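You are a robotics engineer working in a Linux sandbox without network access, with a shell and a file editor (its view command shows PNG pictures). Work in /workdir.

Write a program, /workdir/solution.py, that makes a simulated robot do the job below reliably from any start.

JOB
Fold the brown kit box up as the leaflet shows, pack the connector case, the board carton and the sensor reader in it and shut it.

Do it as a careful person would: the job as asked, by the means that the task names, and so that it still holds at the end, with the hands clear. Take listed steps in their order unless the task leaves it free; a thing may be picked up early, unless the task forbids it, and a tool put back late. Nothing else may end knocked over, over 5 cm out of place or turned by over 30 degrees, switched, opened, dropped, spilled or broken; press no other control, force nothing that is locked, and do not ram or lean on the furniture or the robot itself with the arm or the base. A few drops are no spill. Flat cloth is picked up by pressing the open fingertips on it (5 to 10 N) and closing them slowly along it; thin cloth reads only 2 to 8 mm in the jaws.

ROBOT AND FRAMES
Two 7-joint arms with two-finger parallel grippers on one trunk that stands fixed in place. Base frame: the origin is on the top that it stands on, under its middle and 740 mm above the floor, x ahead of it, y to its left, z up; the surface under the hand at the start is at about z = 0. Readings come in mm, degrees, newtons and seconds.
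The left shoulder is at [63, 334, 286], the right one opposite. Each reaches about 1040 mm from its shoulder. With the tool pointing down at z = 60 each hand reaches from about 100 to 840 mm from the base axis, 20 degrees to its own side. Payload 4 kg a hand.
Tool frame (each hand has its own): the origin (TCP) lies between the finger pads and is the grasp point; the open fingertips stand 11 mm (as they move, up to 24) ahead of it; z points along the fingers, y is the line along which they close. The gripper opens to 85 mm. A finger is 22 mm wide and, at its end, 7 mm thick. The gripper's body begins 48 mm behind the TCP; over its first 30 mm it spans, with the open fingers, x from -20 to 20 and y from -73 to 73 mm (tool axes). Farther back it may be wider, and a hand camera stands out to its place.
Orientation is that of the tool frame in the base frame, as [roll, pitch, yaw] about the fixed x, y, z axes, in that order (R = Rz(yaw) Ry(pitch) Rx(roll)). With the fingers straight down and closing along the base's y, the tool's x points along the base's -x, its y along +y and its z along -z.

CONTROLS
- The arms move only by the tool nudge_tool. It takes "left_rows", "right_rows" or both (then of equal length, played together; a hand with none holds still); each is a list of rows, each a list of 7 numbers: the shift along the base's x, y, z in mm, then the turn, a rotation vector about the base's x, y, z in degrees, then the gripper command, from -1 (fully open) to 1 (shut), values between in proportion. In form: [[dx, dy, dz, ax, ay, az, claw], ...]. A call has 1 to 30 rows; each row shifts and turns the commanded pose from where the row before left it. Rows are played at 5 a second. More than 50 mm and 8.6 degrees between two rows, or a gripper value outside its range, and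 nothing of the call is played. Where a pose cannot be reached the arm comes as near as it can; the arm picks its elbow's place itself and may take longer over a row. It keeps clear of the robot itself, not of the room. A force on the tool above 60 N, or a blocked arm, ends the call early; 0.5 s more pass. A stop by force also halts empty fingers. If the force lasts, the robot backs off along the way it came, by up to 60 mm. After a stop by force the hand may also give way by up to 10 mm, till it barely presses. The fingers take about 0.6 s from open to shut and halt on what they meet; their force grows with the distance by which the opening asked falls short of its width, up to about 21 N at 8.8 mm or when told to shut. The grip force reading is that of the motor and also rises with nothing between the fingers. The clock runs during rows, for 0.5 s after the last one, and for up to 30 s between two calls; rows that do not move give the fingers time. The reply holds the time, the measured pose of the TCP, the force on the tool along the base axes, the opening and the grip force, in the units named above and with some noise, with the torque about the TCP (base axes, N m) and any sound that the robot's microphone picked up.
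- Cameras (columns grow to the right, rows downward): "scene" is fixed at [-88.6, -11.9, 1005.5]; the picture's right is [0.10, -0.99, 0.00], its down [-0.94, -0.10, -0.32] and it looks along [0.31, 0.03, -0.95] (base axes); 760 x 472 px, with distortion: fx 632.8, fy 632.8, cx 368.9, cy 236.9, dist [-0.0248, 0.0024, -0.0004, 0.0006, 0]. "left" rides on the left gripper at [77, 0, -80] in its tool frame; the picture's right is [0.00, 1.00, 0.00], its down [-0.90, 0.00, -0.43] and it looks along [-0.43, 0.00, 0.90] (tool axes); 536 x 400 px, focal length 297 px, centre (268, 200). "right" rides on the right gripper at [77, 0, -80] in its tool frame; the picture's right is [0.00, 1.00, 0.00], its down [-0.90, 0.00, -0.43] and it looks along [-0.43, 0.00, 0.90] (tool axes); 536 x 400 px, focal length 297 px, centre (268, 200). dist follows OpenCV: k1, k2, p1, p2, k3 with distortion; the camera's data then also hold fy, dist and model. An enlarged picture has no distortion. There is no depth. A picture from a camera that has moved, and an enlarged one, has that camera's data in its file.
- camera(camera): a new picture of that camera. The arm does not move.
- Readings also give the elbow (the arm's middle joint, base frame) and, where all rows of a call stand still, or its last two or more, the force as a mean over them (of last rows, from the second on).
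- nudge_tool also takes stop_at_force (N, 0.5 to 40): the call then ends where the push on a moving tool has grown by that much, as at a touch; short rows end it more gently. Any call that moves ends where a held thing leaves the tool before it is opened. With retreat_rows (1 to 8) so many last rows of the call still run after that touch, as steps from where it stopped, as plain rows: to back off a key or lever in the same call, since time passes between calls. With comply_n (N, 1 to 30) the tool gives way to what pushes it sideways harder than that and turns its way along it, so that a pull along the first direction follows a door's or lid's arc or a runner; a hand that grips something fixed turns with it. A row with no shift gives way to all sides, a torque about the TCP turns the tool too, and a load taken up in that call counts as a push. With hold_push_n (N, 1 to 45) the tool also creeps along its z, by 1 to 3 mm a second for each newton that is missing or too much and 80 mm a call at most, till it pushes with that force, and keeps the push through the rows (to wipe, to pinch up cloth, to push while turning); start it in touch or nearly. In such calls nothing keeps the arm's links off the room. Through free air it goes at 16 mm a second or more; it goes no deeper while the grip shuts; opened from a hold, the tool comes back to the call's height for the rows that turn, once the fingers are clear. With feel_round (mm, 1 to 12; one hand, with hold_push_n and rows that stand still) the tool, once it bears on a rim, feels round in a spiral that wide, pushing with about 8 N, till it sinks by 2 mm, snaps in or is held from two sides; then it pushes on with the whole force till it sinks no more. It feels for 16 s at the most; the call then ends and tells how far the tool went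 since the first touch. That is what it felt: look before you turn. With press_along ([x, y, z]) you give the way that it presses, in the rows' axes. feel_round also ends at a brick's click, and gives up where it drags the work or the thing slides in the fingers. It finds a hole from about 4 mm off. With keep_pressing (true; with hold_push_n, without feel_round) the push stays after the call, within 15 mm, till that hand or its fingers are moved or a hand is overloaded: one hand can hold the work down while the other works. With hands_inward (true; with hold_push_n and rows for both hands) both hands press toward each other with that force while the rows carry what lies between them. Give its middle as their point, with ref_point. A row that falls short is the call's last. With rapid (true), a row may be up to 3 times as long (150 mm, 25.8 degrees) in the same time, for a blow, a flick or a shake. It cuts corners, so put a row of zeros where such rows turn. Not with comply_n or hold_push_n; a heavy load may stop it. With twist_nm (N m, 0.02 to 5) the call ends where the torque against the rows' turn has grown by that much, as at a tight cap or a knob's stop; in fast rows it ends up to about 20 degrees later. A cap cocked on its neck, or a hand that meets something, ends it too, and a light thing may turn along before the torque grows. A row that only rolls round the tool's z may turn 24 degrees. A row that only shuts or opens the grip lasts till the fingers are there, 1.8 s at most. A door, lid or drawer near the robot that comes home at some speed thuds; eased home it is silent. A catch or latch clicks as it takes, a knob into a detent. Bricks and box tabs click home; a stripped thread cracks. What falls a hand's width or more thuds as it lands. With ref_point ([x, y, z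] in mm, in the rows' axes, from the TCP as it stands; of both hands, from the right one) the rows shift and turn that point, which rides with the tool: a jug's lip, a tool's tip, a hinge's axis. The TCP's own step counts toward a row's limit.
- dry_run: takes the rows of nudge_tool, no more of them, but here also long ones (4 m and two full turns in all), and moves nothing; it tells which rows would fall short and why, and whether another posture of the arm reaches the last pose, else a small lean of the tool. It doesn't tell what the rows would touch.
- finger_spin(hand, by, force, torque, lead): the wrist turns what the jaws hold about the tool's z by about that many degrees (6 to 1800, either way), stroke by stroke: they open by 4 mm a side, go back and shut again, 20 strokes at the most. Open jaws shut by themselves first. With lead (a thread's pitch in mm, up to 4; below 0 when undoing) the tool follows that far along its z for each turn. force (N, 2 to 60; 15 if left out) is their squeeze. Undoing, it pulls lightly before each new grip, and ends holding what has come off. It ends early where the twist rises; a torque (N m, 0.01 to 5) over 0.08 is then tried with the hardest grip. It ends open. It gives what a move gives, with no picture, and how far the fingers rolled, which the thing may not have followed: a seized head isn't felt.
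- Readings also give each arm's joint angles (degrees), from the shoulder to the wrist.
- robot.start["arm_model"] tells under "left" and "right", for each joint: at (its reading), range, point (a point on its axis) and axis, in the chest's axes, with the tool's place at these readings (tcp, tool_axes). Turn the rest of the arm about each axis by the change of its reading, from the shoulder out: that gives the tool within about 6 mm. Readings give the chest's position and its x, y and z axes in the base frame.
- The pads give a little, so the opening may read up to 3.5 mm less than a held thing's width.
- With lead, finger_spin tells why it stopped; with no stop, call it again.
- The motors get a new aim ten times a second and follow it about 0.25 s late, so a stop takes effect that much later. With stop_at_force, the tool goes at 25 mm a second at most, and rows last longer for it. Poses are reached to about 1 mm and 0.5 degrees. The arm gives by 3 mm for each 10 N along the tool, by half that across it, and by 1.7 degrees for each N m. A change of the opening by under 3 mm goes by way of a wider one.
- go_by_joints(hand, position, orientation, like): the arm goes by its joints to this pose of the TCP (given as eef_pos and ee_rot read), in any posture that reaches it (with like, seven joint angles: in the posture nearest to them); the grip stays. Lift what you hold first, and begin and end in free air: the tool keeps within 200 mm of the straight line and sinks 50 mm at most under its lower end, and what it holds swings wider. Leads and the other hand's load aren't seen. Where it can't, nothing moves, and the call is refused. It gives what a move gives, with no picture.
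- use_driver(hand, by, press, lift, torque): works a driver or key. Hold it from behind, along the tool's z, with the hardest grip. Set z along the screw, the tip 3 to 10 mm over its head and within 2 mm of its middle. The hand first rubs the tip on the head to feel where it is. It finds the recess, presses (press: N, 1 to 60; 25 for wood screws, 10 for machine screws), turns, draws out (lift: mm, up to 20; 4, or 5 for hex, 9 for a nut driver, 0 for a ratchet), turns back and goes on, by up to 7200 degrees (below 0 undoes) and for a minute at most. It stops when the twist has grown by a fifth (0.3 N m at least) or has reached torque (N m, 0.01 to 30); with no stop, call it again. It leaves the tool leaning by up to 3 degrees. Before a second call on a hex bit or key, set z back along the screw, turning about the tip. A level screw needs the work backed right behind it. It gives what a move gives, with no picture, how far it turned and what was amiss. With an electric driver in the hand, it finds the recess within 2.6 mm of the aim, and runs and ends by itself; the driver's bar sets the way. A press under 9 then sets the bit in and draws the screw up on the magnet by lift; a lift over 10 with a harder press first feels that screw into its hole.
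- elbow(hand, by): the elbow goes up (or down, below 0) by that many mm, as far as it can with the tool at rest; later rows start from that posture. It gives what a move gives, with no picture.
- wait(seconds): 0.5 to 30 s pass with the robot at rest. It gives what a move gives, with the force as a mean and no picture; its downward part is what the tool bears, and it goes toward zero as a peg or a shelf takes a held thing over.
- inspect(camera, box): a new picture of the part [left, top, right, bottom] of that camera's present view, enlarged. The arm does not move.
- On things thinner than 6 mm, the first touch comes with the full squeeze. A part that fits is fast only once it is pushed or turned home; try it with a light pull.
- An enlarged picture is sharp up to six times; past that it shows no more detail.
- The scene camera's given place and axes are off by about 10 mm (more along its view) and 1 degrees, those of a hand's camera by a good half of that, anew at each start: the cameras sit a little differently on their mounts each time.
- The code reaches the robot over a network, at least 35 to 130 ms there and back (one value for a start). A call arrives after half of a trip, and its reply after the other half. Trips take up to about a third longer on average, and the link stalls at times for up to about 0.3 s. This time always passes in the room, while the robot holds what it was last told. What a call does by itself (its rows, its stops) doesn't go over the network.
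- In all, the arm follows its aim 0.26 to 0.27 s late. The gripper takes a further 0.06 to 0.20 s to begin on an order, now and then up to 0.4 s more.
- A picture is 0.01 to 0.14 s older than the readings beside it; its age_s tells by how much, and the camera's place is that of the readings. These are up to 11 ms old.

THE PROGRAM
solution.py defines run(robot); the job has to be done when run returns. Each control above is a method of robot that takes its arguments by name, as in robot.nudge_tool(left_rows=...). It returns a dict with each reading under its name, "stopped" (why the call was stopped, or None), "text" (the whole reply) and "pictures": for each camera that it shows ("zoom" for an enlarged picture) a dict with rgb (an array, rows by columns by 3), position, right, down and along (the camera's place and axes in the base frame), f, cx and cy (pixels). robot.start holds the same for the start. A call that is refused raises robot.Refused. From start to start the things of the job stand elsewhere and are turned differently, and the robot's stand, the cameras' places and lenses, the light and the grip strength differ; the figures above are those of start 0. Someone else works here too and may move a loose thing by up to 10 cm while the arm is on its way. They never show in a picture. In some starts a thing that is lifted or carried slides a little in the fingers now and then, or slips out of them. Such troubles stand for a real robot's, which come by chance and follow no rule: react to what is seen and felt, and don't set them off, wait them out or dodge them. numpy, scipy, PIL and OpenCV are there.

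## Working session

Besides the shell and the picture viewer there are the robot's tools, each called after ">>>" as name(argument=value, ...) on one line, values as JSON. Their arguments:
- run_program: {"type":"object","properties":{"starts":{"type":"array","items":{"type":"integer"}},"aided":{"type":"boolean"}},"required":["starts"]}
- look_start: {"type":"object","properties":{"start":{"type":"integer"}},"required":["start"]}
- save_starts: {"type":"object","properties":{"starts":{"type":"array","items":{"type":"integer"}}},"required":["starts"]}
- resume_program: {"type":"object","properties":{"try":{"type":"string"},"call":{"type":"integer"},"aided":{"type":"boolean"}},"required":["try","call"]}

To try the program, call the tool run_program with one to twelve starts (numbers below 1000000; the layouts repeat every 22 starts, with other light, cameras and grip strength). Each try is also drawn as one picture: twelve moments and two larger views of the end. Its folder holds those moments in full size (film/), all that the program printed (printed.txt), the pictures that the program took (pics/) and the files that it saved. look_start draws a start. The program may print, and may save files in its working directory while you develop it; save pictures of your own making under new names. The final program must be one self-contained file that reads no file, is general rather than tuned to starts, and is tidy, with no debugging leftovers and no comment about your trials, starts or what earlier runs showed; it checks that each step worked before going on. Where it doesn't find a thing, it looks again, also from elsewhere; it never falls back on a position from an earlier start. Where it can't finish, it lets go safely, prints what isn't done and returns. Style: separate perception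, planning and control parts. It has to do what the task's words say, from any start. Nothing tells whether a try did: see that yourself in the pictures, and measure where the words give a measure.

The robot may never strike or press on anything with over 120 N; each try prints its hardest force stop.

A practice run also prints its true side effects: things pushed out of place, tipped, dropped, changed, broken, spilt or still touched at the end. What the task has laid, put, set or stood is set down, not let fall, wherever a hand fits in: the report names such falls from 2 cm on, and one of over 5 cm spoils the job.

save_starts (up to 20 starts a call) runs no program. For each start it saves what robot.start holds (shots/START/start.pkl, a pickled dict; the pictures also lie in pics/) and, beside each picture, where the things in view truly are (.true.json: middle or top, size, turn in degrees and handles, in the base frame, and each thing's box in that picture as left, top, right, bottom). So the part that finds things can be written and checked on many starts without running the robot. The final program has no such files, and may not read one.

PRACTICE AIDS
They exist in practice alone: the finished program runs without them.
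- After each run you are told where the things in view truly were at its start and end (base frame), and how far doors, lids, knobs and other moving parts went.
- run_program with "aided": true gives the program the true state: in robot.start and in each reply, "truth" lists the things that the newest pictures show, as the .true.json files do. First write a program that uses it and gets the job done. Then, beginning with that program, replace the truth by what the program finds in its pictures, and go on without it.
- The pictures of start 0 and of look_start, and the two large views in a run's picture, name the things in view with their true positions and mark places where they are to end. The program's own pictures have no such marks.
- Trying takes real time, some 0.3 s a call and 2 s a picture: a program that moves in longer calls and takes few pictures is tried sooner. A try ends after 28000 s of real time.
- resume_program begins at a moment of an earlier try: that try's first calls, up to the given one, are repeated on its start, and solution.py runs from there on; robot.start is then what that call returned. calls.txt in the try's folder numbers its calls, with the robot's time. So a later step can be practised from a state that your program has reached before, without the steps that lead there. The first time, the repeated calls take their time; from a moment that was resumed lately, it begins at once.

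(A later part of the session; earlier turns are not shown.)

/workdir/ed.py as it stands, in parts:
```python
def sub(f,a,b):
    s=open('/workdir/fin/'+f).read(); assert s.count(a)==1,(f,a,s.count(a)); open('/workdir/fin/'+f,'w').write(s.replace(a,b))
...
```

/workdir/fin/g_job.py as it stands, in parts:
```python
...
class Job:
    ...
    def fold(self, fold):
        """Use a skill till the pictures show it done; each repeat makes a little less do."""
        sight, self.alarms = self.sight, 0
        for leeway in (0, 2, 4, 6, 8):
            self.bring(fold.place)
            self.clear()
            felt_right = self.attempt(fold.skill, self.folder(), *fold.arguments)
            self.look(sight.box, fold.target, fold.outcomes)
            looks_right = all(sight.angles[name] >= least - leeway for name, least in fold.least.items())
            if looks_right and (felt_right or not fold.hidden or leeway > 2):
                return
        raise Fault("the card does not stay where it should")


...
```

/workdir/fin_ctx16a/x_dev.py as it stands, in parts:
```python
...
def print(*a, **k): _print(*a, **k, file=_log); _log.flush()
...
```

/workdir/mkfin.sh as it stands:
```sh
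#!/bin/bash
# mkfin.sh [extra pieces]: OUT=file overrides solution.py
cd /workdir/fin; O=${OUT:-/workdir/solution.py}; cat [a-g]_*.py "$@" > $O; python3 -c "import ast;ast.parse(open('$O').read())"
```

```bash
cd /workdir; for s in 174 176 184 180; do grep -m1 -A18 '> back_wall' runs/106_start$s/log.txt | grep 'back_wall:' | head -5 | sed -E 's/ *#[0-9]+ t[0-9]+ back_wall:[0-9]+ //; s/ r F[^w]*w0 z[0-9.]+//; s/ (fbe|nbe)=[0-9]+//g' | paste -sd'|' | cut -c1-300; done; echo; for s in 174 175 176 177 178 179 180 181 182 183 184 185; do sed -n '/> crease near wing/,/> drag/p' runs/106_start$s/log.txt | grep -E 'crease:1459' | sed -E 's/ *#[0-9]+ t[0-9]+ crease:[0-9]+ l //; s/ w0 z[0-9.]+ r F[^w]*w0 z[0-9.]+//; s/ box=.*//; s/ (b|BW|L|nbe|fbe)=[-0-9]+//g' | paste -sd'|' | cut -c1-200; done
```

```text
l F8 2 2 w0 z0.1 |l F8 1 0 w0 z138.0 BW=40 F=1 fs=89 ns=89 box=(238 -51 1 y2)|l F4 2 0 w0 z70.7 BW=17 F=2|l F0 1 0 w0 z100.0 BW=14 F=1 box=(238 -50 1 y2)|l F0 0 0 w0 z9.1 
l F8 3 0 w0 z0.2 |l F10 2 2 w0 z139.2 BW=36 F=2 box=(241 -52 1 y1)|l F3 2 2 w0 z72.4 BW=14 box=(241 -52 1 y2)|l F0 0 0 w0 z101.6 BW=12 L=11 F=1|l F0 0 1 w0 z12.9 box=(241 -52 1 y1)
l F7 2 2 w0 z-0.1 |l F7 2 -1 w0 z137.2 BW=42 F=1 ns=89 box=(237 -51 1 y2)|l F4 2 1 w0 z70.2 BW=18 F=2|l F1 0 0 w0 z99.5 BW=15 F=1|l F0 0 0 w0 z8.9 
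l F9 4 0 w0 z0.3 |l F10 2 2 w0 z139.8 BW=49 F=1 fs=89 ns=89 box=(237 -51 1 y2)|l F5 3 2 w0 z71.1 BW=24 F=2|l F1 0 0 w0 z100.8 BW=18 F=1|l F1 1 0 w0 z10.0 box=(237 -50 1 y2)

F-8 -1 4 nw=54|F6 2 2 fw=56|F1 6 4 F=62
F-7 0 3 nw=54|F6 2 1 fw=55|F3 11 7 F=54
F-8 1 5 nw=52|F6 1 2 fw=51|F3 10 6 F=53
F-8 0 3 nw=58|F5 1 0 fw=57|F2 12 10 F=53
F-13 1 8 nw=50|F5 3 2 fw=54|F1 10 8 F=51
F-4 -1 1 nw=60|F6 2 2 fw=55|F2 11 10 F=54
F-11 0 7 nw=55|F5 1 0 IW=88 fw=56|F1 7 3 F=61
F-11 1 6 nw=52|F6 1 2 fw=61|F2 6 2 F=58
F-8 0 5 nw=53|F6 1 3 fw=59|F1 6 4 F=62
F-9 0 5 nw=53|F6 -1 3 fw=54|F1 5 2 F=61
F-8 0 5 nw=58|F6 1 2 fw=56|F2 12 8 F=53
F-10 -1 6 nw=53|F6 2 2 fw=56|F1 12 9 F=52
```

```bash
cd /workdir; cat > /tmp/e6.py <<'EOF'
import sys; sys.path.insert(0, '/workdir')
from ed import *
sub('g_job.py', "        for leeway in (0, 2, 4, 6, 8):\n", "        for repeats in range(6):\n")
sub('g_job.py', "            looks_right = all(", "            leeway = 2 * np.clip(repeats - self.alarms, 0, 4)\n            looks_right = all(")
EOF
python3 /tmp/e6.py; LAMP=7 W=700 timeout 400 ./dry.sh 5 16; ./mkfin.sh; awk 'length>120' solution.py; wc -l solution.py; python3 - <<'EOF'
import ast,re,collections
s=open('/workdir/solution.py').read(); t=ast.parse(s)
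words=collections.Counter(re.findall(r'\w+',s))
names=set()
for n in ast.walk(t):
    if isinstance(n,(ast.FunctionDef,ast.ClassDef)): names.add(n.name)
    if isinstance(n,ast.Name) and isinstance(n.ctx,ast.Store): names.add(n.id)
    if isinstance(n,ast.alias): names.add(n.asname or n.name)
print([n for n in names if words[n]<2])
EOF
grep -n -i -E "open\(|pickle|truth|debug|trial|start [0-9]|run [0-9]" solution.py; grep -n "print(" solution.py; mkdir -p fin_ctx16b; cp fin/*.py fin_ctx16b/
```

```text
===== 5;! go attempt:1821 -5.5 r-lamp | 26 lj7;lamp go attempt:1821 -6 row1/4;L 90 0 0 48.0 0 z18 n4 285 93 > 322 278;L 180 20 0 70.0 0 z33 n5 64 165 > 322 355;L -90 0 0 32.0 0 z58 n7 322 355 > 198 -49;L 90 0 0 48.0 0 z58 n7 322 278 > 274 -49;R 0 0 0 66.0 15 z58 n4 311 -263 > 232 -46;OK;END #459 t817
== 16;L -90 9 0 48.0 0 z18 n4 242 431 > 322 278;L 0 27 0 70.0 0 z18 n4 192 318 > 322 355;R 0 9 0 66.0 15 z33 n5 191 -109 > 325 -245;L 90 0 0 32.0 0 z58 n7 322 355 > 198 -49;L -90 0 0 48.0 0 z58 n7 322 278 > 274 -49;R 0 9 0 66.0 15 z58 n4 325 -245 > 232 -46;OK;END #474 t856
2004 solution.py
[]
1823:            print("A motion failed:", fault)
2002:            print(f"Stopped: {fault}. Not done: {'; '.join(what for what, _ in stages[k:])}.")
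2004:    print("The box is folded, packed and shut.")
```

>>> run_program(starts=[186,187,188,189,190,191,192,193,194,195,196,197])

```text
start 186: the program ran to its end; ended at 994 s after 495 calls; force stops 0; side effects: none; picture: runs/107_start186/film.png
truly, at the start (base frame, mm): brown kit box middle [148.0, 14.0, 2.0], turned -83.0 degrees; connector case middle [132.0, 195.0, 9.0], turned 86.0 degrees; brown kit box inside top [150.0, 14.0, 3.0], turned -83.0 degrees; board carton middle [269.0, 181.0, 9.0], turned -150.0 degrees; sensor reader middle [180.0, -172.0, 9.0], turned -5.0 degrees; box leaflet middle [500.0, -17.0, 133.0], turned -96.0 degrees; brown kit box right lid wing middle [307.0, -54.0, 2.0], turned to 0.0 degrees (shut 90.0, open 0.0); brown kit box lid flap middle [360.0, 39.0, 2.0], turned to 0.0 degrees (shut 90.0, open 0.0); brown kit box lid middle [294.0, 31.0, 2.0], turned to -0.0 degrees (shut 90.0, open 0.0); brown kit box right back ear middle [234.0, -72.0, 2.0], turned to 0.0 degrees (shut 90.0, open 0.0); brown kit box back wall middle [224.0, 23.0, 2.0], turned to -0.0 degrees (shut 90.0, open 0.0); brown kit box left lid wing middle [286.0, 117.0, 2.0], turned to 0.0 degrees (shut 90.0, open 0.0); brown kit box right side middle [159.0, -81.0, 2.0], turned to 0.0 degrees (shut 90.0, open 0.0); brown kit box left back ear middle [212.0, 118.0, 2.0], turned to 0.0 degrees (shut 90.0, open 0.0); hub hood middle [245.0, 725.0, 40.0], turned -90.0 degrees; brown kit box right front ear middle [82.0, -90.0, 2.0], turned to -0.0 degrees (shut 90.0, open 0.0)
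truly, at the end (base frame, mm): brown kit box inside top [244.0, -52.0, 3.0], turned -1.0 degrees; brown kit box wall top middle [243.0, -108.0, 41.0], turned to 89.1 degrees (shut 90.0, open 0.0); brown kit box lid flap middle [243.0, -99.0, 29.0], turned to 87.2 degrees (shut 90.0, open 0.0); brown kit box front wall middle [243.0, -111.0, 21.0], turned to 89.2 degrees (shut 90.0, open 0.0); brown kit box back wall middle [245.0, 4.0, 21.0], turned to 86.5 degrees (shut 90.0, open 0.0); brown kit box inner wall middle [243.0, -104.0, 21.0], turned to 90.0 degrees (shut 90.0, open 0.0); brown kit box right front ear middle [295.0, -109.0, 21.0], turned to 89.5 degrees (shut 90.0, open 0.0); brown kit box lid middle [244.0, -47.0, 42.0], turned to 91.4 degrees (shut 90.0, open 0.0); brown kit box right back ear middle [300.0, -2.0, 21.0], turned to 89.2 degrees (shut 90.0, open 0.0); brown kit box left lid wing middle [172.0, -48.0, 28.0], turned to 87.5 degrees (shut 90.0, open 0.0); brown kit box right lid wing middle [317.0, -51.0, 28.0], turned to 86.9 degrees (shut 90.0, open 0.0); brown kit box right side middle [321.0, -56.0, 21.0], turned to 88.9 degrees (shut 90.0, open 0.0); brown kit box left side middle [167.0, -52.0, 21.0], turned to 89.0 degrees (shut 90.0, open 0.0); box leaflet middle [500.0, -17.0, 133.0], turned -96.0 degrees
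truly, parts that move: brown kit box right lid wing turns from 90 (shut) to 0 (open) degrees: 0 at the start, -0.1 to 162.7 on the way, 86.9 at the end; brown kit box lid flap turns from 90 (shut) to 0 (open) degrees: 0 at the start, 0 to 109.6 on the way, 87.2 at the end; brown kit box lid turns from 90 (shut) to 0 (open) degrees: -0 at the start, -0 to 91.5 on the way, 91.4 at the end; brown kit box right back ear turns from 90 (shut) to 0 (open) degrees: 0 at the start, -76.7 to 158.6 on the way, 89.2 at the end; brown kit box back wall turns from 90 (shut) to 0 (open) degrees: -0 at the start, -0.4 to 90.7 on the way, 86.5 at the end; brown kit box left lid wing turns from 90 (shut) to 0 (open) degrees: 0 at the start, 0 to 165.3 on the way, 87.5 at the end; brown kit box right side turns from 90 (shut) to 0 (open) degrees: 0 at the start, 0 to 160.5 on the way, 88.9 at the end; brown kit box left back ear turns from 90 (shut) to 0 (open) degrees: 0 at the start, -78.1 to 158.4 on the way, 89.2 at the end
A motion failed: stopped in row 10 (left hand): the held thing left the tool; the commanded pose is now the measured one
The box is folded, packed and shut.

start 187: the program ran to its end; ended at 940 s after 463 calls; force stops 0; side effects: none; picture: runs/107_start187/film.png
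truly, at the start (base frame, mm): brown kit box middle [159.0, 128.0, 2.0], turned -115.0 degrees; connector case middle [187.0, 338.0, 9.0], turned 137.0 degrees; brown kit box inside top [161.0, 128.0, 3.0], turned -115.0 degrees; board carton middle [334.0, 268.0, 9.0], turned -94.0 degrees; sensor reader middle [163.0, -170.0, 9.0], turned -83.0 degrees; box leaflet middle [500.0, 54.0, 133.0], turned -87.0 degrees; brown kit box lid flap middle [353.0, 37.0, 2.0], turned to 0.0 degrees (shut 90.0, open 0.0); brown kit box lid middle [293.0, 66.0, 2.0], turned to -0.0 degrees (shut 90.0, open 0.0); brown kit box right lid wing middle [258.0, -13.0, 2.0], turned to 0.0 degrees (shut 90.0, open 0.0); brown kit box left lid wing middle [331.0, 142.0, 2.0], turned to 0.0 degrees (shut 90.0, open 0.0); brown kit box back wall middle [228.0, 96.0, 2.0], turned to -0.0 degrees (shut 90.0, open 0.0); brown kit box right back ear middle [187.0, 10.0, 2.0], turned to 0.0 degrees (shut 90.0, open 0.0); brown kit box left back ear middle [268.0, 183.0, 2.0], turned to 0.0 degrees (shut 90.0, open 0.0); brown kit box right side middle [118.0, 41.0, 2.0], turned to 0.0 degrees (shut 90.0, open 0.0); brown kit box left side middle [200.0, 215.0, 2.0], turned to 0.0 degrees (shut 90.0, open 0.0); hub hood middle [245.0, 725.0, 40.0], turned -90.0 degrees
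truly, at the end (base frame, mm): brown kit box middle [240.0, -50.0, 2.0], turned -1.0 degrees; brown kit box inside top [240.0, -48.0, 3.0], turned -1.0 degrees; brown kit box wall top middle [239.0, -103.0, 41.0], turned to 90.5 degrees (shut 90.0, open 0.0); brown kit box lid flap middle [239.0, -95.0, 30.0], turned to 87.6 degrees (shut 90.0, open 0.0); brown kit box back wall middle [241.0, 8.0, 21.0], turned to 86.4 degrees (shut 90.0, open 0.0); brown kit box front wall middle [239.0, -106.0, 21.0], turned to 89.2 degrees (shut 90.0, open 0.0); brown kit box inner wall middle [239.0, -99.0, 21.0], turned to 88.5 degrees (shut 90.0, open 0.0); brown kit box lid middle [240.0, -42.0, 43.0], turned to 91.0 degrees (shut 90.0, open 0.0); brown kit box right front ear middle [291.0, -104.0, 21.0], turned to 89.5 degrees (shut 90.0, open 0.0); brown kit box right back ear middle [296.0, 3.0, 21.0], turned to 89.2 degrees (shut 90.0, open 0.0); brown kit box left lid wing middle [168.0, -43.0, 29.0], turned to 87.3 degrees (shut 90.0, open 0.0); brown kit box right lid wing middle [313.0, -47.0, 29.0], turned to 87.3 degrees (shut 90.0, open 0.0); brown kit box left side middle [163.0, -48.0, 21.0], turned to 89.2 degrees (shut 90.0, open 0.0); brown kit box right side middle [317.0, -51.0, 21.0], turned to 89.2 degrees (shut 90.0, open 0.0); box leaflet middle [500.0, 54.0, 133.0], turned -87.0 degrees
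truly, parts that move: brown kit box lid flap turns from 90 (shut) to 0 (open) degrees: 0 at the start, 0 to 109.7 on the way, 87.6 at the end; brown kit box lid turns from 90 (shut) to 0 (open) degrees: -0 at the start, -0.1 to 91 on the way, 91 at the end; brown kit box right lid wing turns from 90 (shut) to 0 (open) degrees: 0 at the start, 0 to 164.7 on the way, 87.3 at the end; brown kit box left lid wing turns from 90 (shut) to 0 (open) degrees: 0 at the start, 0 to 165.3 on the way, 87.3 at the end; brown kit box back wall turns from 90 (shut) to 0 (open) degrees: -0 at the start, -0.9 to 90.7 on the way, 86.4 at the end; brown kit box right back ear turns from 90 (shut) to 0 (open) degrees: 0 at the start, -78.1 to 155.6 on the way, 89.2 at the end; brown kit box left back ear turns from 90 (shut) to 0 (open) degrees: 0 at the start, -77.8 to 155.1 on the way, 89.2 at the end; brown kit box right side turns from 90 (shut) to 0 (open) degrees: 0 at the start, 0 to 160.7 on the way, 89.2 at the end
The box is folded, packed and shut.

start 188: the program ran to its end; ended at 1040 s after 501 calls; force stops 0; side effects: none; picture: runs/107_start188/film.png
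truly, at the start (base frame, mm): brown kit box middle [131.0, 4.0, 2.0], turned -83.0 degrees; connector case middle [276.0, 326.0, 9.0], turned -15.0 degrees; brown kit box inside top [133.0, 4.0, 3.0], turned -83.0 degrees; board carton middle [158.0, 235.0, 9.0], turned -81.0 degrees; sensor reader middle [177.0, -177.0, 9.0], turned 169.0 degrees; box leaflet middle [493.0, 21.0, 133.0], turned -96.0 degrees; brown kit box lid flap middle [343.0, 31.0, 2.0], turned to 0.0 degrees (shut 90.0, open 0.0); brown kit box right lid wing middle [290.0, -62.0, 2.0], turned to 0.0 degrees (shut 90.0, open 0.0); brown kit box lid middle [277.0, 23.0, 2.0], turned to -0.0 degrees (shut 90.0, open 0.0); brown kit box left lid wing middle [268.0, 108.0, 2.0], turned to 0.0 degrees (shut 90.0, open 0.0); brown kit box right back ear middle [218.0, -81.0, 2.0], turned to 0.0 degrees (shut 90.0, open 0.0); brown kit box back wall middle [207.0, 14.0, 2.0], turned to -0.0 degrees (shut 90.0, open 0.0); brown kit box left back ear middle [194.0, 109.0, 2.0], turned to 0.0 degrees (shut 90.0, open 0.0); brown kit box right side middle [143.0, -91.0, 2.0], turned to 0.0 degrees (shut 90.0, open 0.0); brown kit box left side middle [119.0, 100.0, 2.0], turned to 0.0 degrees (shut 90.0, open 0.0); hub hood middle [245.0, 725.0, 40.0], turned -90.0 degrees
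truly, at the end (base frame, mm): brown kit box middle [239.0, -51.0, 2.0], turned -2.0 degrees; brown kit box inside top [239.0, -50.0, 3.0], turned -2.0 degrees; brown kit box wall top middle [237.0, -105.0, 41.0], turned to 90.4 degrees (shut 90.0, open 0.0); brown kit box lid flap middle [238.0, -97.0, 30.0], turned to 87.7 degrees (shut 90.0, open 0.0); brown kit box back wall middle [241.0, 6.0, 21.0], turned to 86.4 degrees (shut 90.0, open 0.0); brown kit box front wall middle [237.0, -108.0, 21.0], turned to 89.2 degrees (shut 90.0, open 0.0); brown kit box inner wall middle [237.0, -101.0, 21.0], turned to 88.6 degrees (shut 90.0, open 0.0); brown kit box lid middle [239.0, -44.0, 43.0], turned to 90.8 degrees (shut 90.0, open 0.0); brown kit box right front ear middle [290.0, -107.0, 21.0], turned to 89.5 degrees (shut 90.0, open 0.0); brown kit box right back ear middle [295.0, 0.0, 21.0], turned to 89.2 degrees (shut 90.0, open 0.0); brown kit box left lid wing middle [167.0, -44.0, 29.0], turned to 88.0 degrees (shut 90.0, open 0.0); brown kit box right lid wing middle [312.0, -50.0, 29.0], turned to 88.4 degrees (shut 90.0, open 0.0); brown kit box right side middle [316.0, -54.0, 21.0], turned to 89.5 degrees (shut 90.0, open 0.0); brown kit box left side middle [162.0, -49.0, 21.0], turned to 89.1 degrees (shut 90.0, open 0.0); box leaflet middle [493.0, 21.0, 133.0], turned -96.0 degrees
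truly, parts that move: brown kit box lid flap turns from 90 (shut) to 0 (open) degrees: 0 at the start, 0 to 106.8 on the way, 87.7 at the end; brown kit box right lid wing turns from 90 (shut) to 0 (open) degrees: 0 at the start, 0 to 164.6 on the way, 88.4 at the end; brown kit box lid turns from 90 (shut) to 0 (open) degrees: -0 at the start, -0.2 to 90.9 on the way, 90.8 at the end; brown kit box left lid wing turns from 90 (shut) to 0 (open) degrees: 0 at the start, -0.1 to 165.8 on the way, 88 at the end; brown kit box right back ear turns from 90 (shut) to 0 (open) degrees: 0 at the start, -78.2 to 160.7 on the way, 89.2 at the end; brown kit box back wall turns from 90 (shut) to 0 (open) degrees: -0 at the start, -0.2 to 90.7 on the way, 86.4 at the end; brown kit box left back ear turns from 90 (shut) to 0 (open) degrees: 0 at the start, -78.8 to 156.7 on the way, 89.2 at the end; brown kit box right side turns from 90 (shut) to 0 (open) degrees: 0 at the start, 0 to 160.8 on the way, 89.5 at the end
A motion failed: the sensor reader is not where it was
The box is folded, packed and shut.

start 189: the program ran to its end; ended at 992 s after 501 calls; force stops 0; side effects: none; picture: runs/107_start189/film.png
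truly, at the start (base frame, mm): brown kit box middle [138.0, -8.0, 2.0], turned -108.0 degrees; connector case middle [306.0, 97.0, 9.0], turned 104.0 degrees; brown kit box inside top [139.0, -9.0, 3.0], turned -108.0 degrees; board carton middle [308.0, 235.0, 9.0], turned -98.0 degrees; sensor reader middle [199.0, -285.0, 9.0], turned -37.0 degrees; box leaflet middle [491.0, -30.0, 133.0], turned -90.0 degrees; brown kit box lid flap middle [341.0, -76.0, 2.0], turned to 0.0 degrees (shut 90.0, open 0.0); brown kit box lid middle [277.0, -55.0, 2.0], turned to -0.0 degrees (shut 90.0, open 0.0); brown kit box right lid wing middle [253.0, -137.0, 2.0], turned to 0.0 degrees (shut 90.0, open 0.0); brown kit box left lid wing middle [307.0, 26.0, 2.0], turned to 0.0 degrees (shut 90.0, open 0.0); brown kit box back wall middle [210.0, -32.0, 2.0], turned to -0.0 degrees (shut 90.0, open 0.0); brown kit box right back ear middle [179.0, -123.0, 2.0], turned to 0.0 degrees (shut 90.0, open 0.0); brown kit box left back ear middle [240.0, 59.0, 2.0], turned to 0.0 degrees (shut 90.0, open 0.0); brown kit box left side middle [168.0, 83.0, 2.0], turned to 0.0 degrees (shut 90.0, open 0.0); brown kit box right side middle [107.0, -100.0, 2.0], turned to 0.0 degrees (shut 90.0, open 0.0)
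truly, at the end (base frame, mm): brown kit box middle [236.0, -52.0, 2.0], turned -1.0 degrees; brown kit box inside top [236.0, -50.0, 3.0], turned -1.0 degrees; brown kit box wall top middle [235.0, -105.0, 41.0], turned to 90.3 degrees (shut 90.0, open 0.0); brown kit box lid flap middle [235.0, -97.0, 30.0], turned to 87.7 degrees (shut 90.0, open 0.0); brown kit box back wall middle [238.0, 6.0, 21.0], turned to 86.4 degrees (shut 90.0, open 0.0); brown kit box front wall middle [235.0, -109.0, 21.0], turned to 89.2 degrees (shut 90.0, open 0.0); brown kit box inner wall middle [235.0, -101.0, 21.0], turned to 88.6 degrees (shut 90.0, open 0.0); brown kit box lid middle [237.0, -44.0, 43.0], turned to 90.9 degrees (shut 90.0, open 0.0); brown kit box right front ear middle [288.0, -106.0, 21.0], turned to 89.5 degrees (shut 90.0, open 0.0); brown kit box right back ear middle [292.0, 1.0, 21.0], turned to 89.2 degrees (shut 90.0, open 0.0); brown kit box left lid wing middle [164.0, -45.0, 29.0], turned to 87.7 degrees (shut 90.0, open 0.0); brown kit box right lid wing middle [309.0, -49.0, 29.0], turned to 87.3 degrees (shut 90.0, open 0.0); brown kit box left side middle [160.0, -50.0, 21.0], turned to 89.1 degrees (shut 90.0, open 0.0); brown kit box right side middle [313.0, -54.0, 21.0], turned to 89.2 degrees (shut 90.0, open 0.0); box leaflet middle [491.0, -30.0, 133.0], turned -90.0 degrees
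truly, parts that move: brown kit box lid flap turns from 90 (shut) to 0 (open) degrees: 0 at the start, 0 to 109.7 on the way, 87.7 at the end; brown kit box lid turns from 90 (shut) to 0 (open) degrees: -0 at the start, -0 to 90.9 on the way, 90.9 at the end; brown kit box right lid wing turns from 90 (shut) to 0 (open) degrees: 0 at the start, 0 to 164.6 on the way, 87.3 at the end; brown kit box left lid wing turns from 90 (shut) to 0 (open) degrees: 0 at the start, 0 to 166.3 on the way, 87.7 at the end; brown kit box back wall turns from 90 (shut) to 0 (open) degrees: -0 at the start, -0.3 to 90.7 on the way, 86.4 at the end; brown kit box right back ear turns from 90 (shut) to 0 (open) degrees: 0 at the start, -77.2 to 156.8 on the way, 89.2 at the end; brown kit box left back ear turns from 90 (shut) to 0 (open) degrees: 0 at the start, -77.5 to 154.7 on the way, 89.2 at the end; brown kit box left side turns from 90 (shut) to 0 (open) degrees: 0 at the start, 0 to 160.5 on the way, 89.1 at the end
A motion failed: the box is not where it was
The box is folded, packed and shut.

start 190: the program ran to its end; ended at 1196 s after 553 calls; force stops 0; side effects: none; picture: runs/107_start190/film.png
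truly, at the start (base frame, mm): brown kit box middle [124.0, 28.0, 2.0], turned -92.0 degrees; connector case middle [286.0, 216.0, 9.0], turned -98.0 degrees; brown kit box inside top [125.0, 28.0, 3.0], turned -92.0 degrees; board carton middle [139.0, 225.0, 9.0], turned 130.0 degrees; sensor reader middle [204.0, -179.0, 9.0], turned 123.0 degrees; box leaflet middle [485.0, 51.0, 133.0], turned -88.0 degrees; brown kit box lid flap middle [337.0, 20.0, 2.0], turned to 0.0 degrees (shut 90.0, open 0.0); brown kit box right lid wing middle [270.0, -64.0, 2.0], turned to 0.0 degrees (shut 90.0, open 0.0); brown kit box lid middle [271.0, 23.0, 2.0], turned to -0.0 degrees (shut 90.0, open 0.0); brown kit box left lid wing middle [277.0, 108.0, 2.0], turned to 0.0 degrees (shut 90.0, open 0.0); brown kit box back wall middle [200.0, 25.0, 2.0], turned to -0.0 degrees (shut 90.0, open 0.0); brown kit box right back ear middle [195.0, -70.0, 2.0], turned to 0.0 degrees (shut 90.0, open 0.0); brown kit box left back ear middle [203.0, 121.0, 2.0], turned to 0.0 degrees (shut 90.0, open 0.0); brown kit box right side middle [120.0, -68.0, 2.0], turned to 0.0 degrees (shut 90.0, open 0.0); brown kit box left side middle [127.0, 124.0, 2.0], turned to 0.0 degrees (shut 90.0, open 0.0); brown kit box front wall middle [47.0, 31.0, 2.0], turned to -0.0 degrees (shut 90.0, open 0.0)
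truly, at the end (base frame, mm): brown kit box middle [238.0, -50.0, 2.0], turned 0.0 degrees; connector case middle [198.0, -42.0, 12.0], turned -180.0 degrees; brown kit box inside top [238.0, -48.0, 3.0], turned 0.0 degrees; board carton middle [273.0, -43.0, 12.0], turned 0.0 degrees; sensor reader middle [240.0, -45.0, 17.0], turned 137.0 degrees; brown kit box lid flap middle [237.0, 116.0, 106.0], turned to 54.9 degrees (shut 90.0, open 0.0); brown kit box left lid wing middle [165.0, 71.0, 70.0], turned to 89.4 degrees (shut 90.0, open 0.0); brown kit box lid middle [237.0, 78.0, 58.0], turned to 1.9 degrees (shut 90.0, open 0.0); brown kit box right lid wing middle [310.0, 71.0, 70.0], turned to 89.2 degrees (shut 90.0, open 0.0); brown kit box wall top middle [238.0, -103.0, 41.0], turned to 89.9 degrees (shut 90.0, open 0.0); brown kit box left back ear middle [183.0, 6.0, 21.0], turned to 83.8 degrees (shut 90.0, open 0.0); brown kit box front wall middle [238.0, -106.0, 21.0], turned to 89.2 degrees (shut 90.0, open 0.0); brown kit box back wall middle [237.0, 23.0, 14.0], turned to 37.5 degrees (shut 90.0, open 0.0); brown kit box inner wall middle [238.0, -99.0, 21.0], turned to 89.1 degrees (shut 90.0, open 0.0); brown kit box right back ear middle [292.0, 6.0, 21.0], turned to 83.9 degrees (shut 90.0, open 0.0); brown kit box right front ear middle [290.0, -103.0, 21.0], turned to 89.5 degrees (shut 90.0, open 0.0)
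truly, parts that move: brown kit box lid flap turns from 90 (shut) to 0 (open) degrees: 0 at the start, -0.1 to 106.3 on the way, 54.9 at the end; brown kit box right lid wing turns from 90 (shut) to 0 (open) degrees: 0 at the start, 0 to 164.6 on the way, 89.2 at the end; brown kit box lid turns from 90 (shut) to 0 (open) degrees: -0 at the start, -0 to 13.7 on the way, 1.9 at the end; brown kit box left lid wing turns from 90 (shut) to 0 (open) degrees: 0 at the start, 0 to 163.5 on the way, 89.4 at the end; brown kit box back wall turns from 90 (shut) to 0 (open) degrees: -0 at the start, -0.2 to 90.6 on the way, 37.5 at the end; brown kit box right back ear turns from 90 (shut) to 0 (open) degrees: 0 at the start, -76.9 to 153.9 on the way, 83.9 at the end; brown kit box left back ear turns from 90 (shut) to 0 (open) degrees: 0 at the start, -78.9 to 156.8 on the way, 83.8 at the end; brown kit box right side turns from 90 (shut) to 0 (open) degrees: 0 at the start, 0 to 160.5 on the way, 89.2 at the end
A motion failed: the sensor reader is not where it was
A motion failed: the edge slipped off the finger
Stopped: not found: sensor reader. Not done: pack the sensor reader; shut the lid and tuck its flap in.

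start 191: the program ran to its end; ended at 923 s after 468 calls; force stops 0; side effects: none; picture: runs/107_start191/film.png
truly, at the start (base frame, mm): brown kit box middle [168.0, -56.0, 2.0], turned -78.0 degrees; connector case middle [160.0, 123.0, 9.0], turned 104.0 degrees; brown kit box inside top [169.0, -55.0, 3.0], turned -78.0 degrees; board carton middle [306.0, 220.0, 9.0], turned 128.0 degrees; sensor reader middle [304.0, -218.0, 9.0], turned 88.0 degrees; box leaflet middle [492.0, -4.0, 133.0], turned -84.0 degrees; brown kit box right lid wing middle [332.0, -110.0, 2.0], turned to 0.0 degrees (shut 90.0, open 0.0); brown kit box lid flap middle [377.0, -13.0, 2.0], turned to -0.0 degrees (shut 90.0, open 0.0); brown kit box right back ear middle [261.0, -134.0, 2.0], turned to 0.0 degrees (shut 90.0, open 0.0); brown kit box lid middle [312.0, -26.0, 2.0], turned to 0.0 degrees (shut 90.0, open 0.0); brown kit box back wall middle [242.0, -40.0, 2.0], turned to 0.0 degrees (shut 90.0, open 0.0); brown kit box right side middle [187.0, -150.0, 2.0], turned to -0.0 degrees (shut 90.0, open 0.0); brown kit box left lid wing middle [297.0, 59.0, 2.0], turned to 0.0 degrees (shut 90.0, open 0.0); brown kit box left back ear middle [222.0, 53.0, 2.0], turned to 0.0 degrees (shut 90.0, open 0.0); brown kit box right front ear middle [111.0, -165.0, 2.0], turned to -0.0 degrees (shut 90.0, open 0.0); brown kit box left side middle [148.0, 39.0, 2.0], turned to -0.0 degrees (shut 90.0, open 0.0)
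truly, at the end (base frame, mm): brown kit box middle [243.0, -50.0, 2.0], turned 0.0 degrees; brown kit box inside top [243.0, -49.0, 3.0], turned 0.0 degrees; brown kit box wall top middle [243.0, -104.0, 41.0], turned to 89.2 degrees (shut 90.0, open 0.0); brown kit box lid flap middle [243.0, -96.0, 30.0], turned to 87.5 degrees (shut 90.0, open 0.0); brown kit box back wall middle [243.0, 7.0, 21.0], turned to 86.5 degrees (shut 90.0, open 0.0); brown kit box front wall middle [243.0, -107.0, 21.0], turned to 89.2 degrees (shut 90.0, open 0.0); brown kit box inner wall middle [243.0, -100.0, 21.0], turned to 89.8 degrees (shut 90.0, open 0.0); brown kit box lid middle [243.0, -43.0, 43.0], turned to 91.2 degrees (shut 90.0, open 0.0); brown kit box right front ear middle [295.0, -104.0, 21.0], turned to 89.5 degrees (shut 90.0, open 0.0); brown kit box right back ear middle [297.0, 3.0, 21.0], turned to 89.2 degrees (shut 90.0, open 0.0); brown kit box left lid wing middle [170.0, -46.0, 29.0], turned to 87.0 degrees (shut 90.0, open 0.0); brown kit box right lid wing middle [316.0, -46.0, 29.0], turned to 86.9 degrees (shut 90.0, open 0.0); brown kit box left side middle [166.0, -51.0, 21.0], turned to 89.3 degrees (shut 90.0, open 0.0); brown kit box right side middle [320.0, -50.0, 21.0], turned to 89.2 degrees (shut 90.0, open 0.0); box leaflet middle [492.0, -4.0, 133.0], turned -84.0 degrees
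truly, parts that move: brown kit box right lid wing turns from 90 (shut) to 0 (open) degrees: 0 at the start, 0 to 163.3 on the way, 86.9 at the end; brown kit box lid flap turns from 90 (shut) to 0 (open) degrees: -0 at the start, -0 to 107.7 on the way, 87.5 at the end; brown kit box right back ear turns from 90 (shut) to 0 (open) degrees: 0 at the start, -78.2 to 156.9 on the way, 89.2 at the end; brown kit box lid turns from 90 (shut) to 0 (open) degrees: 0 at the start, 0 to 91.2 on the way, 91.2 at the end; brown kit box back wall turns from 90 (shut) to 0 (open) degrees: 0 at the start, -0.1 to 90.7 on the way, 86.5 at the end; brown kit box right side turns from 90 (shut) to 0 (open) degrees: -0 at the start, -0 to 160.8 on the way, 89.2 at the end; brown kit box left lid wing turns from 90 (shut) to 0 (open) degrees: 0 at the start, 0 to 163.2 on the way, 87 at the end; brown kit box left back ear turns from 90 (shut) to 0 (open) degrees: 0 at the start, -77.9 to 153.9 on the way, 89.2 at the end
The box is folded, packed and shut.

start 192: the program ran to its end; ended at 1005 s after 493 calls; force stops 0; side effects: none; picture: runs/107_start192/film.png
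truly, at the start (base frame, mm): brown kit box middle [94.0, 139.0, 2.0], turned -90.0 degrees; connector case middle [192.0, 318.0, 9.0], turned -4.0 degrees; brown kit box inside top [95.0, 139.0, 3.0], turned -90.0 degrees; board carton middle [242.0, 431.0, 9.0], turned 134.0 degrees; sensor reader middle [191.0, -109.0, 9.0], turned 135.0 degrees; box leaflet middle [490.0, 121.0, 133.0], turned -84.0 degrees; brown kit box lid flap middle [307.0, 139.0, 2.0], turned to 0.0 degrees (shut 90.0, open 0.0); brown kit box right lid wing middle [243.0, 53.0, 2.0], turned to 0.0 degrees (shut 90.0, open 0.0); brown kit box lid middle [241.0, 139.0, 2.0], turned to -0.0 degrees (shut 90.0, open 0.0); brown kit box right back ear middle [169.0, 43.0, 2.0], turned to 0.0 degrees (shut 90.0, open 0.0); brown kit box left lid wing middle [244.0, 225.0, 2.0], turned to 0.0 degrees (shut 90.0, open 0.0); brown kit box back wall middle [170.0, 139.0, 2.0], turned to -0.0 degrees (shut 90.0, open 0.0); brown kit box left back ear middle [170.0, 235.0, 2.0], turned to 0.0 degrees (shut 90.0, open 0.0); brown kit box right side middle [93.0, 43.0, 2.0], turned to 0.0 degrees (shut 90.0, open 0.0); brown kit box left side middle [94.0, 236.0, 2.0], turned to 0.0 degrees (shut 90.0, open 0.0)
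truly, at the end (base frame, mm): brown kit box middle [239.0, -54.0, 2.0], turned -1.0 degrees; brown kit box inside top [239.0, -52.0, 3.0], turned -1.0 degrees; brown kit box wall top middle [237.0, -107.0, 41.0], turned to 91.2 degrees (shut 90.0, open 0.0); brown kit box lid flap middle [238.0, -99.0, 30.0], turned to 87.6 degrees (shut 90.0, open 0.0); brown kit box front wall middle [237.0, -111.0, 21.0], turned to 89.2 degrees (shut 90.0, open 0.0); brown kit box back wall middle [240.0, 4.0, 21.0], turned to 86.5 degrees (shut 90.0, open 0.0); brown kit box inner wall middle [238.0, -103.0, 21.0], turned to 87.8 degrees (shut 90.0, open 0.0); brown kit box lid middle [239.0, -46.0, 43.0], turned to 91.0 degrees (shut 90.0, open 0.0); brown kit box right front ear middle [290.0, -108.0, 21.0], turned to 89.5 degrees (shut 90.0, open 0.0); brown kit box right back ear middle [294.0, -1.0, 21.0], turned to 89.2 degrees (shut 90.0, open 0.0); brown kit box left lid wing middle [166.0, -47.0, 29.0], turned to 87.9 degrees (shut 90.0, open 0.0); brown kit box right lid wing middle [312.0, -51.0, 29.0], turned to 87.4 degrees (shut 90.0, open 0.0); brown kit box right side middle [315.0, -56.0, 21.0], turned to 89.4 degrees (shut 90.0, open 0.0); brown kit box left side middle [162.0, -52.0, 21.0], turned to 89.2 degrees (shut 90.0, open 0.0); box leaflet middle [494.0, 123.0, 133.0], turned -83.0 degrees
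truly, parts that move: brown kit box lid flap turns from 90 (shut) to 0 (open) degrees: 0 at the start, 0 to 110.4 on the way, 87.6 at the end; brown kit box right lid wing turns from 90 (shut) to 0 (open) degrees: 0 at the start, -0.1 to 165.9 on the way, 87.4 at the end; brown kit box lid turns from 90 (shut) to 0 (open) degrees: -0 at the start, -0 to 91 on the way, 91 at the end; brown kit box right back ear turns from 90 (shut) to 0 (open) degrees: 0 at the start, -78.8 to 161.7 on the way, 89.2 at the end; brown kit box left lid wing turns from 90 (shut) to 0 (open) degrees: 0 at the start, 0 to 164 on the way, 87.9 at the end; brown kit box back wall turns from 90 (shut) to 0 (open) degrees: -0 at the start, -0.2 to 90.7 on the way, 86.5 at the end; brown kit box left back ear turns from 90 (shut) to 0 (open) degrees: 0 at the start, -77 to 154.6 on the way, 89.2 at the end; brown kit box right side turns from 90 (shut) to 0 (open) degrees: 0 at the start, 0 to 160.9 on the way, 89.4 at the end
The box is folded, packed and shut.

start 193: the program ran to its end; ended at 1038 s after 505 calls; force stops 0; side effects: none; picture: runs/107_start193/film.png
truly, at the start (base frame, mm): brown kit box middle [176.0, -1.0, 2.0], turned -98.0 degrees; connector case middle [243.0, 218.0, 9.0], turned -1.0 degrees; brown kit box inside top [178.0, -1.0, 3.0], turned -98.0 degrees; board carton middle [123.0, 188.0, 9.0], turned 168.0 degrees; sensor reader middle [52.0, -188.0, 9.0], turned 93.0 degrees; box leaflet middle [512.0, 126.0, 133.0], turned -89.0 degrees; brown kit box lid flap middle [388.0, -32.0, 2.0], turned to 0.0 degrees (shut 90.0, open 0.0); brown kit box lid middle [322.0, -22.0, 2.0], turned to -0.0 degrees (shut 90.0, open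 0.0); brown kit box right lid wing middle [312.0, -108.0, 2.0], turned to 0.0 degrees (shut 90.0, open 0.0); brown kit box left lid wing middle [337.0, 63.0, 2.0], turned to 0.0 degrees (shut 90.0, open 0.0); brown kit box back wall middle [252.0, -12.0, 2.0], turned to -0.0 degrees (shut 90.0, open 0.0); brown kit box right back ear middle [237.0, -107.0, 2.0], turned to 0.0 degrees (shut 90.0, open 0.0); brown kit box left back ear middle [265.0, 83.0, 2.0], turned to 0.0 degrees (shut 90.0, open 0.0); brown kit box right side middle [163.0, -96.0, 2.0], turned to 0.0 degrees (shut 90.0, open 0.0); brown kit box left side middle [190.0, 94.0, 2.0], turned to 0.0 degrees (shut 90.0, open 0.0); hub hood middle [245.0, 725.0, 40.0], turned -90.0 degrees
truly, at the end (base frame, mm): brown kit box middle [243.0, -52.0, 2.0], turned -1.0 degrees; brown kit box inside top [243.0, -51.0, 3.0], turned -1.0 degrees; brown kit box wall top middle [241.0, -106.0, 41.0], turned to 90.0 degrees (shut 90.0, open 0.0); brown kit box lid flap middle [242.0, -98.0, 30.0], turned to 87.5 degrees (shut 90.0, open 0.0); brown kit box back wall middle [244.0, 5.0, 21.0], turned to 86.5 degrees (shut 90.0, open 0.0); brown kit box front wall middle [241.0, -109.0, 21.0], turned to 89.2 degrees (shut 90.0, open 0.0); brown kit box inner wall middle [241.0, -102.0, 21.0], turned to 88.9 degrees (shut 90.0, open 0.0); brown kit box lid middle [243.0, -45.0, 43.0], turned to 91.1 degrees (shut 90.0, open 0.0); brown kit box right front ear middle [294.0, -107.0, 21.0], turned to 89.5 degrees (shut 90.0, open 0.0); brown kit box right back ear middle [299.0, 0.0, 21.0], turned to 89.2 degrees (shut 90.0, open 0.0); brown kit box left lid wing middle [170.0, -46.0, 29.0], turned to 88.4 degrees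 (shut 90.0, open 0.0); brown kit box right lid wing middle [316.0, -50.0, 29.0], turned to 86.9 degrees (shut 90.0, open 0.0); brown kit box left side middle [166.0, -50.0, 21.0], turned to 89.1 degrees (shut 90.0, open 0.0); brown kit box right side middle [319.0, -54.0, 21.0], turned to 89.2 degrees (shut 90.0, open 0.0); box leaflet middle [512.0, 126.0, 133.0], turned -89.0 degrees
truly, parts that move: brown kit box lid flap turns from 90 (shut) to 0 (open) degrees: 0 at the start, 0 to 109.5 on the way, 87.5 at the end; brown kit box lid turns from 90 (shut) to 0 (open) degrees: -0 at the start, -0 to 91.1 on the way, 91.1 at the end; brown kit box right lid wing turns from 90 (shut) to 0 (open) degrees: 0 at the start, 0 to 162.9 on the way, 86.9 at the end; brown kit box left lid wing turns from 90 (shut) to 0 (open) degrees: 0 at the start, 0 to 165.8 on the way, 88.4 at the end; brown kit box back wall turns from 90 (shut) to 0 (open) degrees: -0 at the start, -0.2 to 90.7 on the way, 86.5 at the end; brown kit box right back ear turns from 90 (shut) to 0 (open) degrees: 0 at the start, -78.4 to 157.5 on the way, 89.2 at the end; brown kit box left back ear turns from 90 (shut) to 0 (open) degrees: 0 at the start, -77.6 to 155.1 on the way, 89.2 at the end; brown kit box right side turns from 90 (shut) to 0 (open) degrees: 0 at the start, 0 to 160.8 on the way, 89.2 at the end
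A motion failed: stopped in row 14 (left hand): the held thing left the tool; the commanded pose is now the measured one
The box is folded, packed and shut.

start 194: the program ran to its end; ended at 952 s after 481 calls; force stops 0; side effects: none; picture: runs/107_start194/film.png
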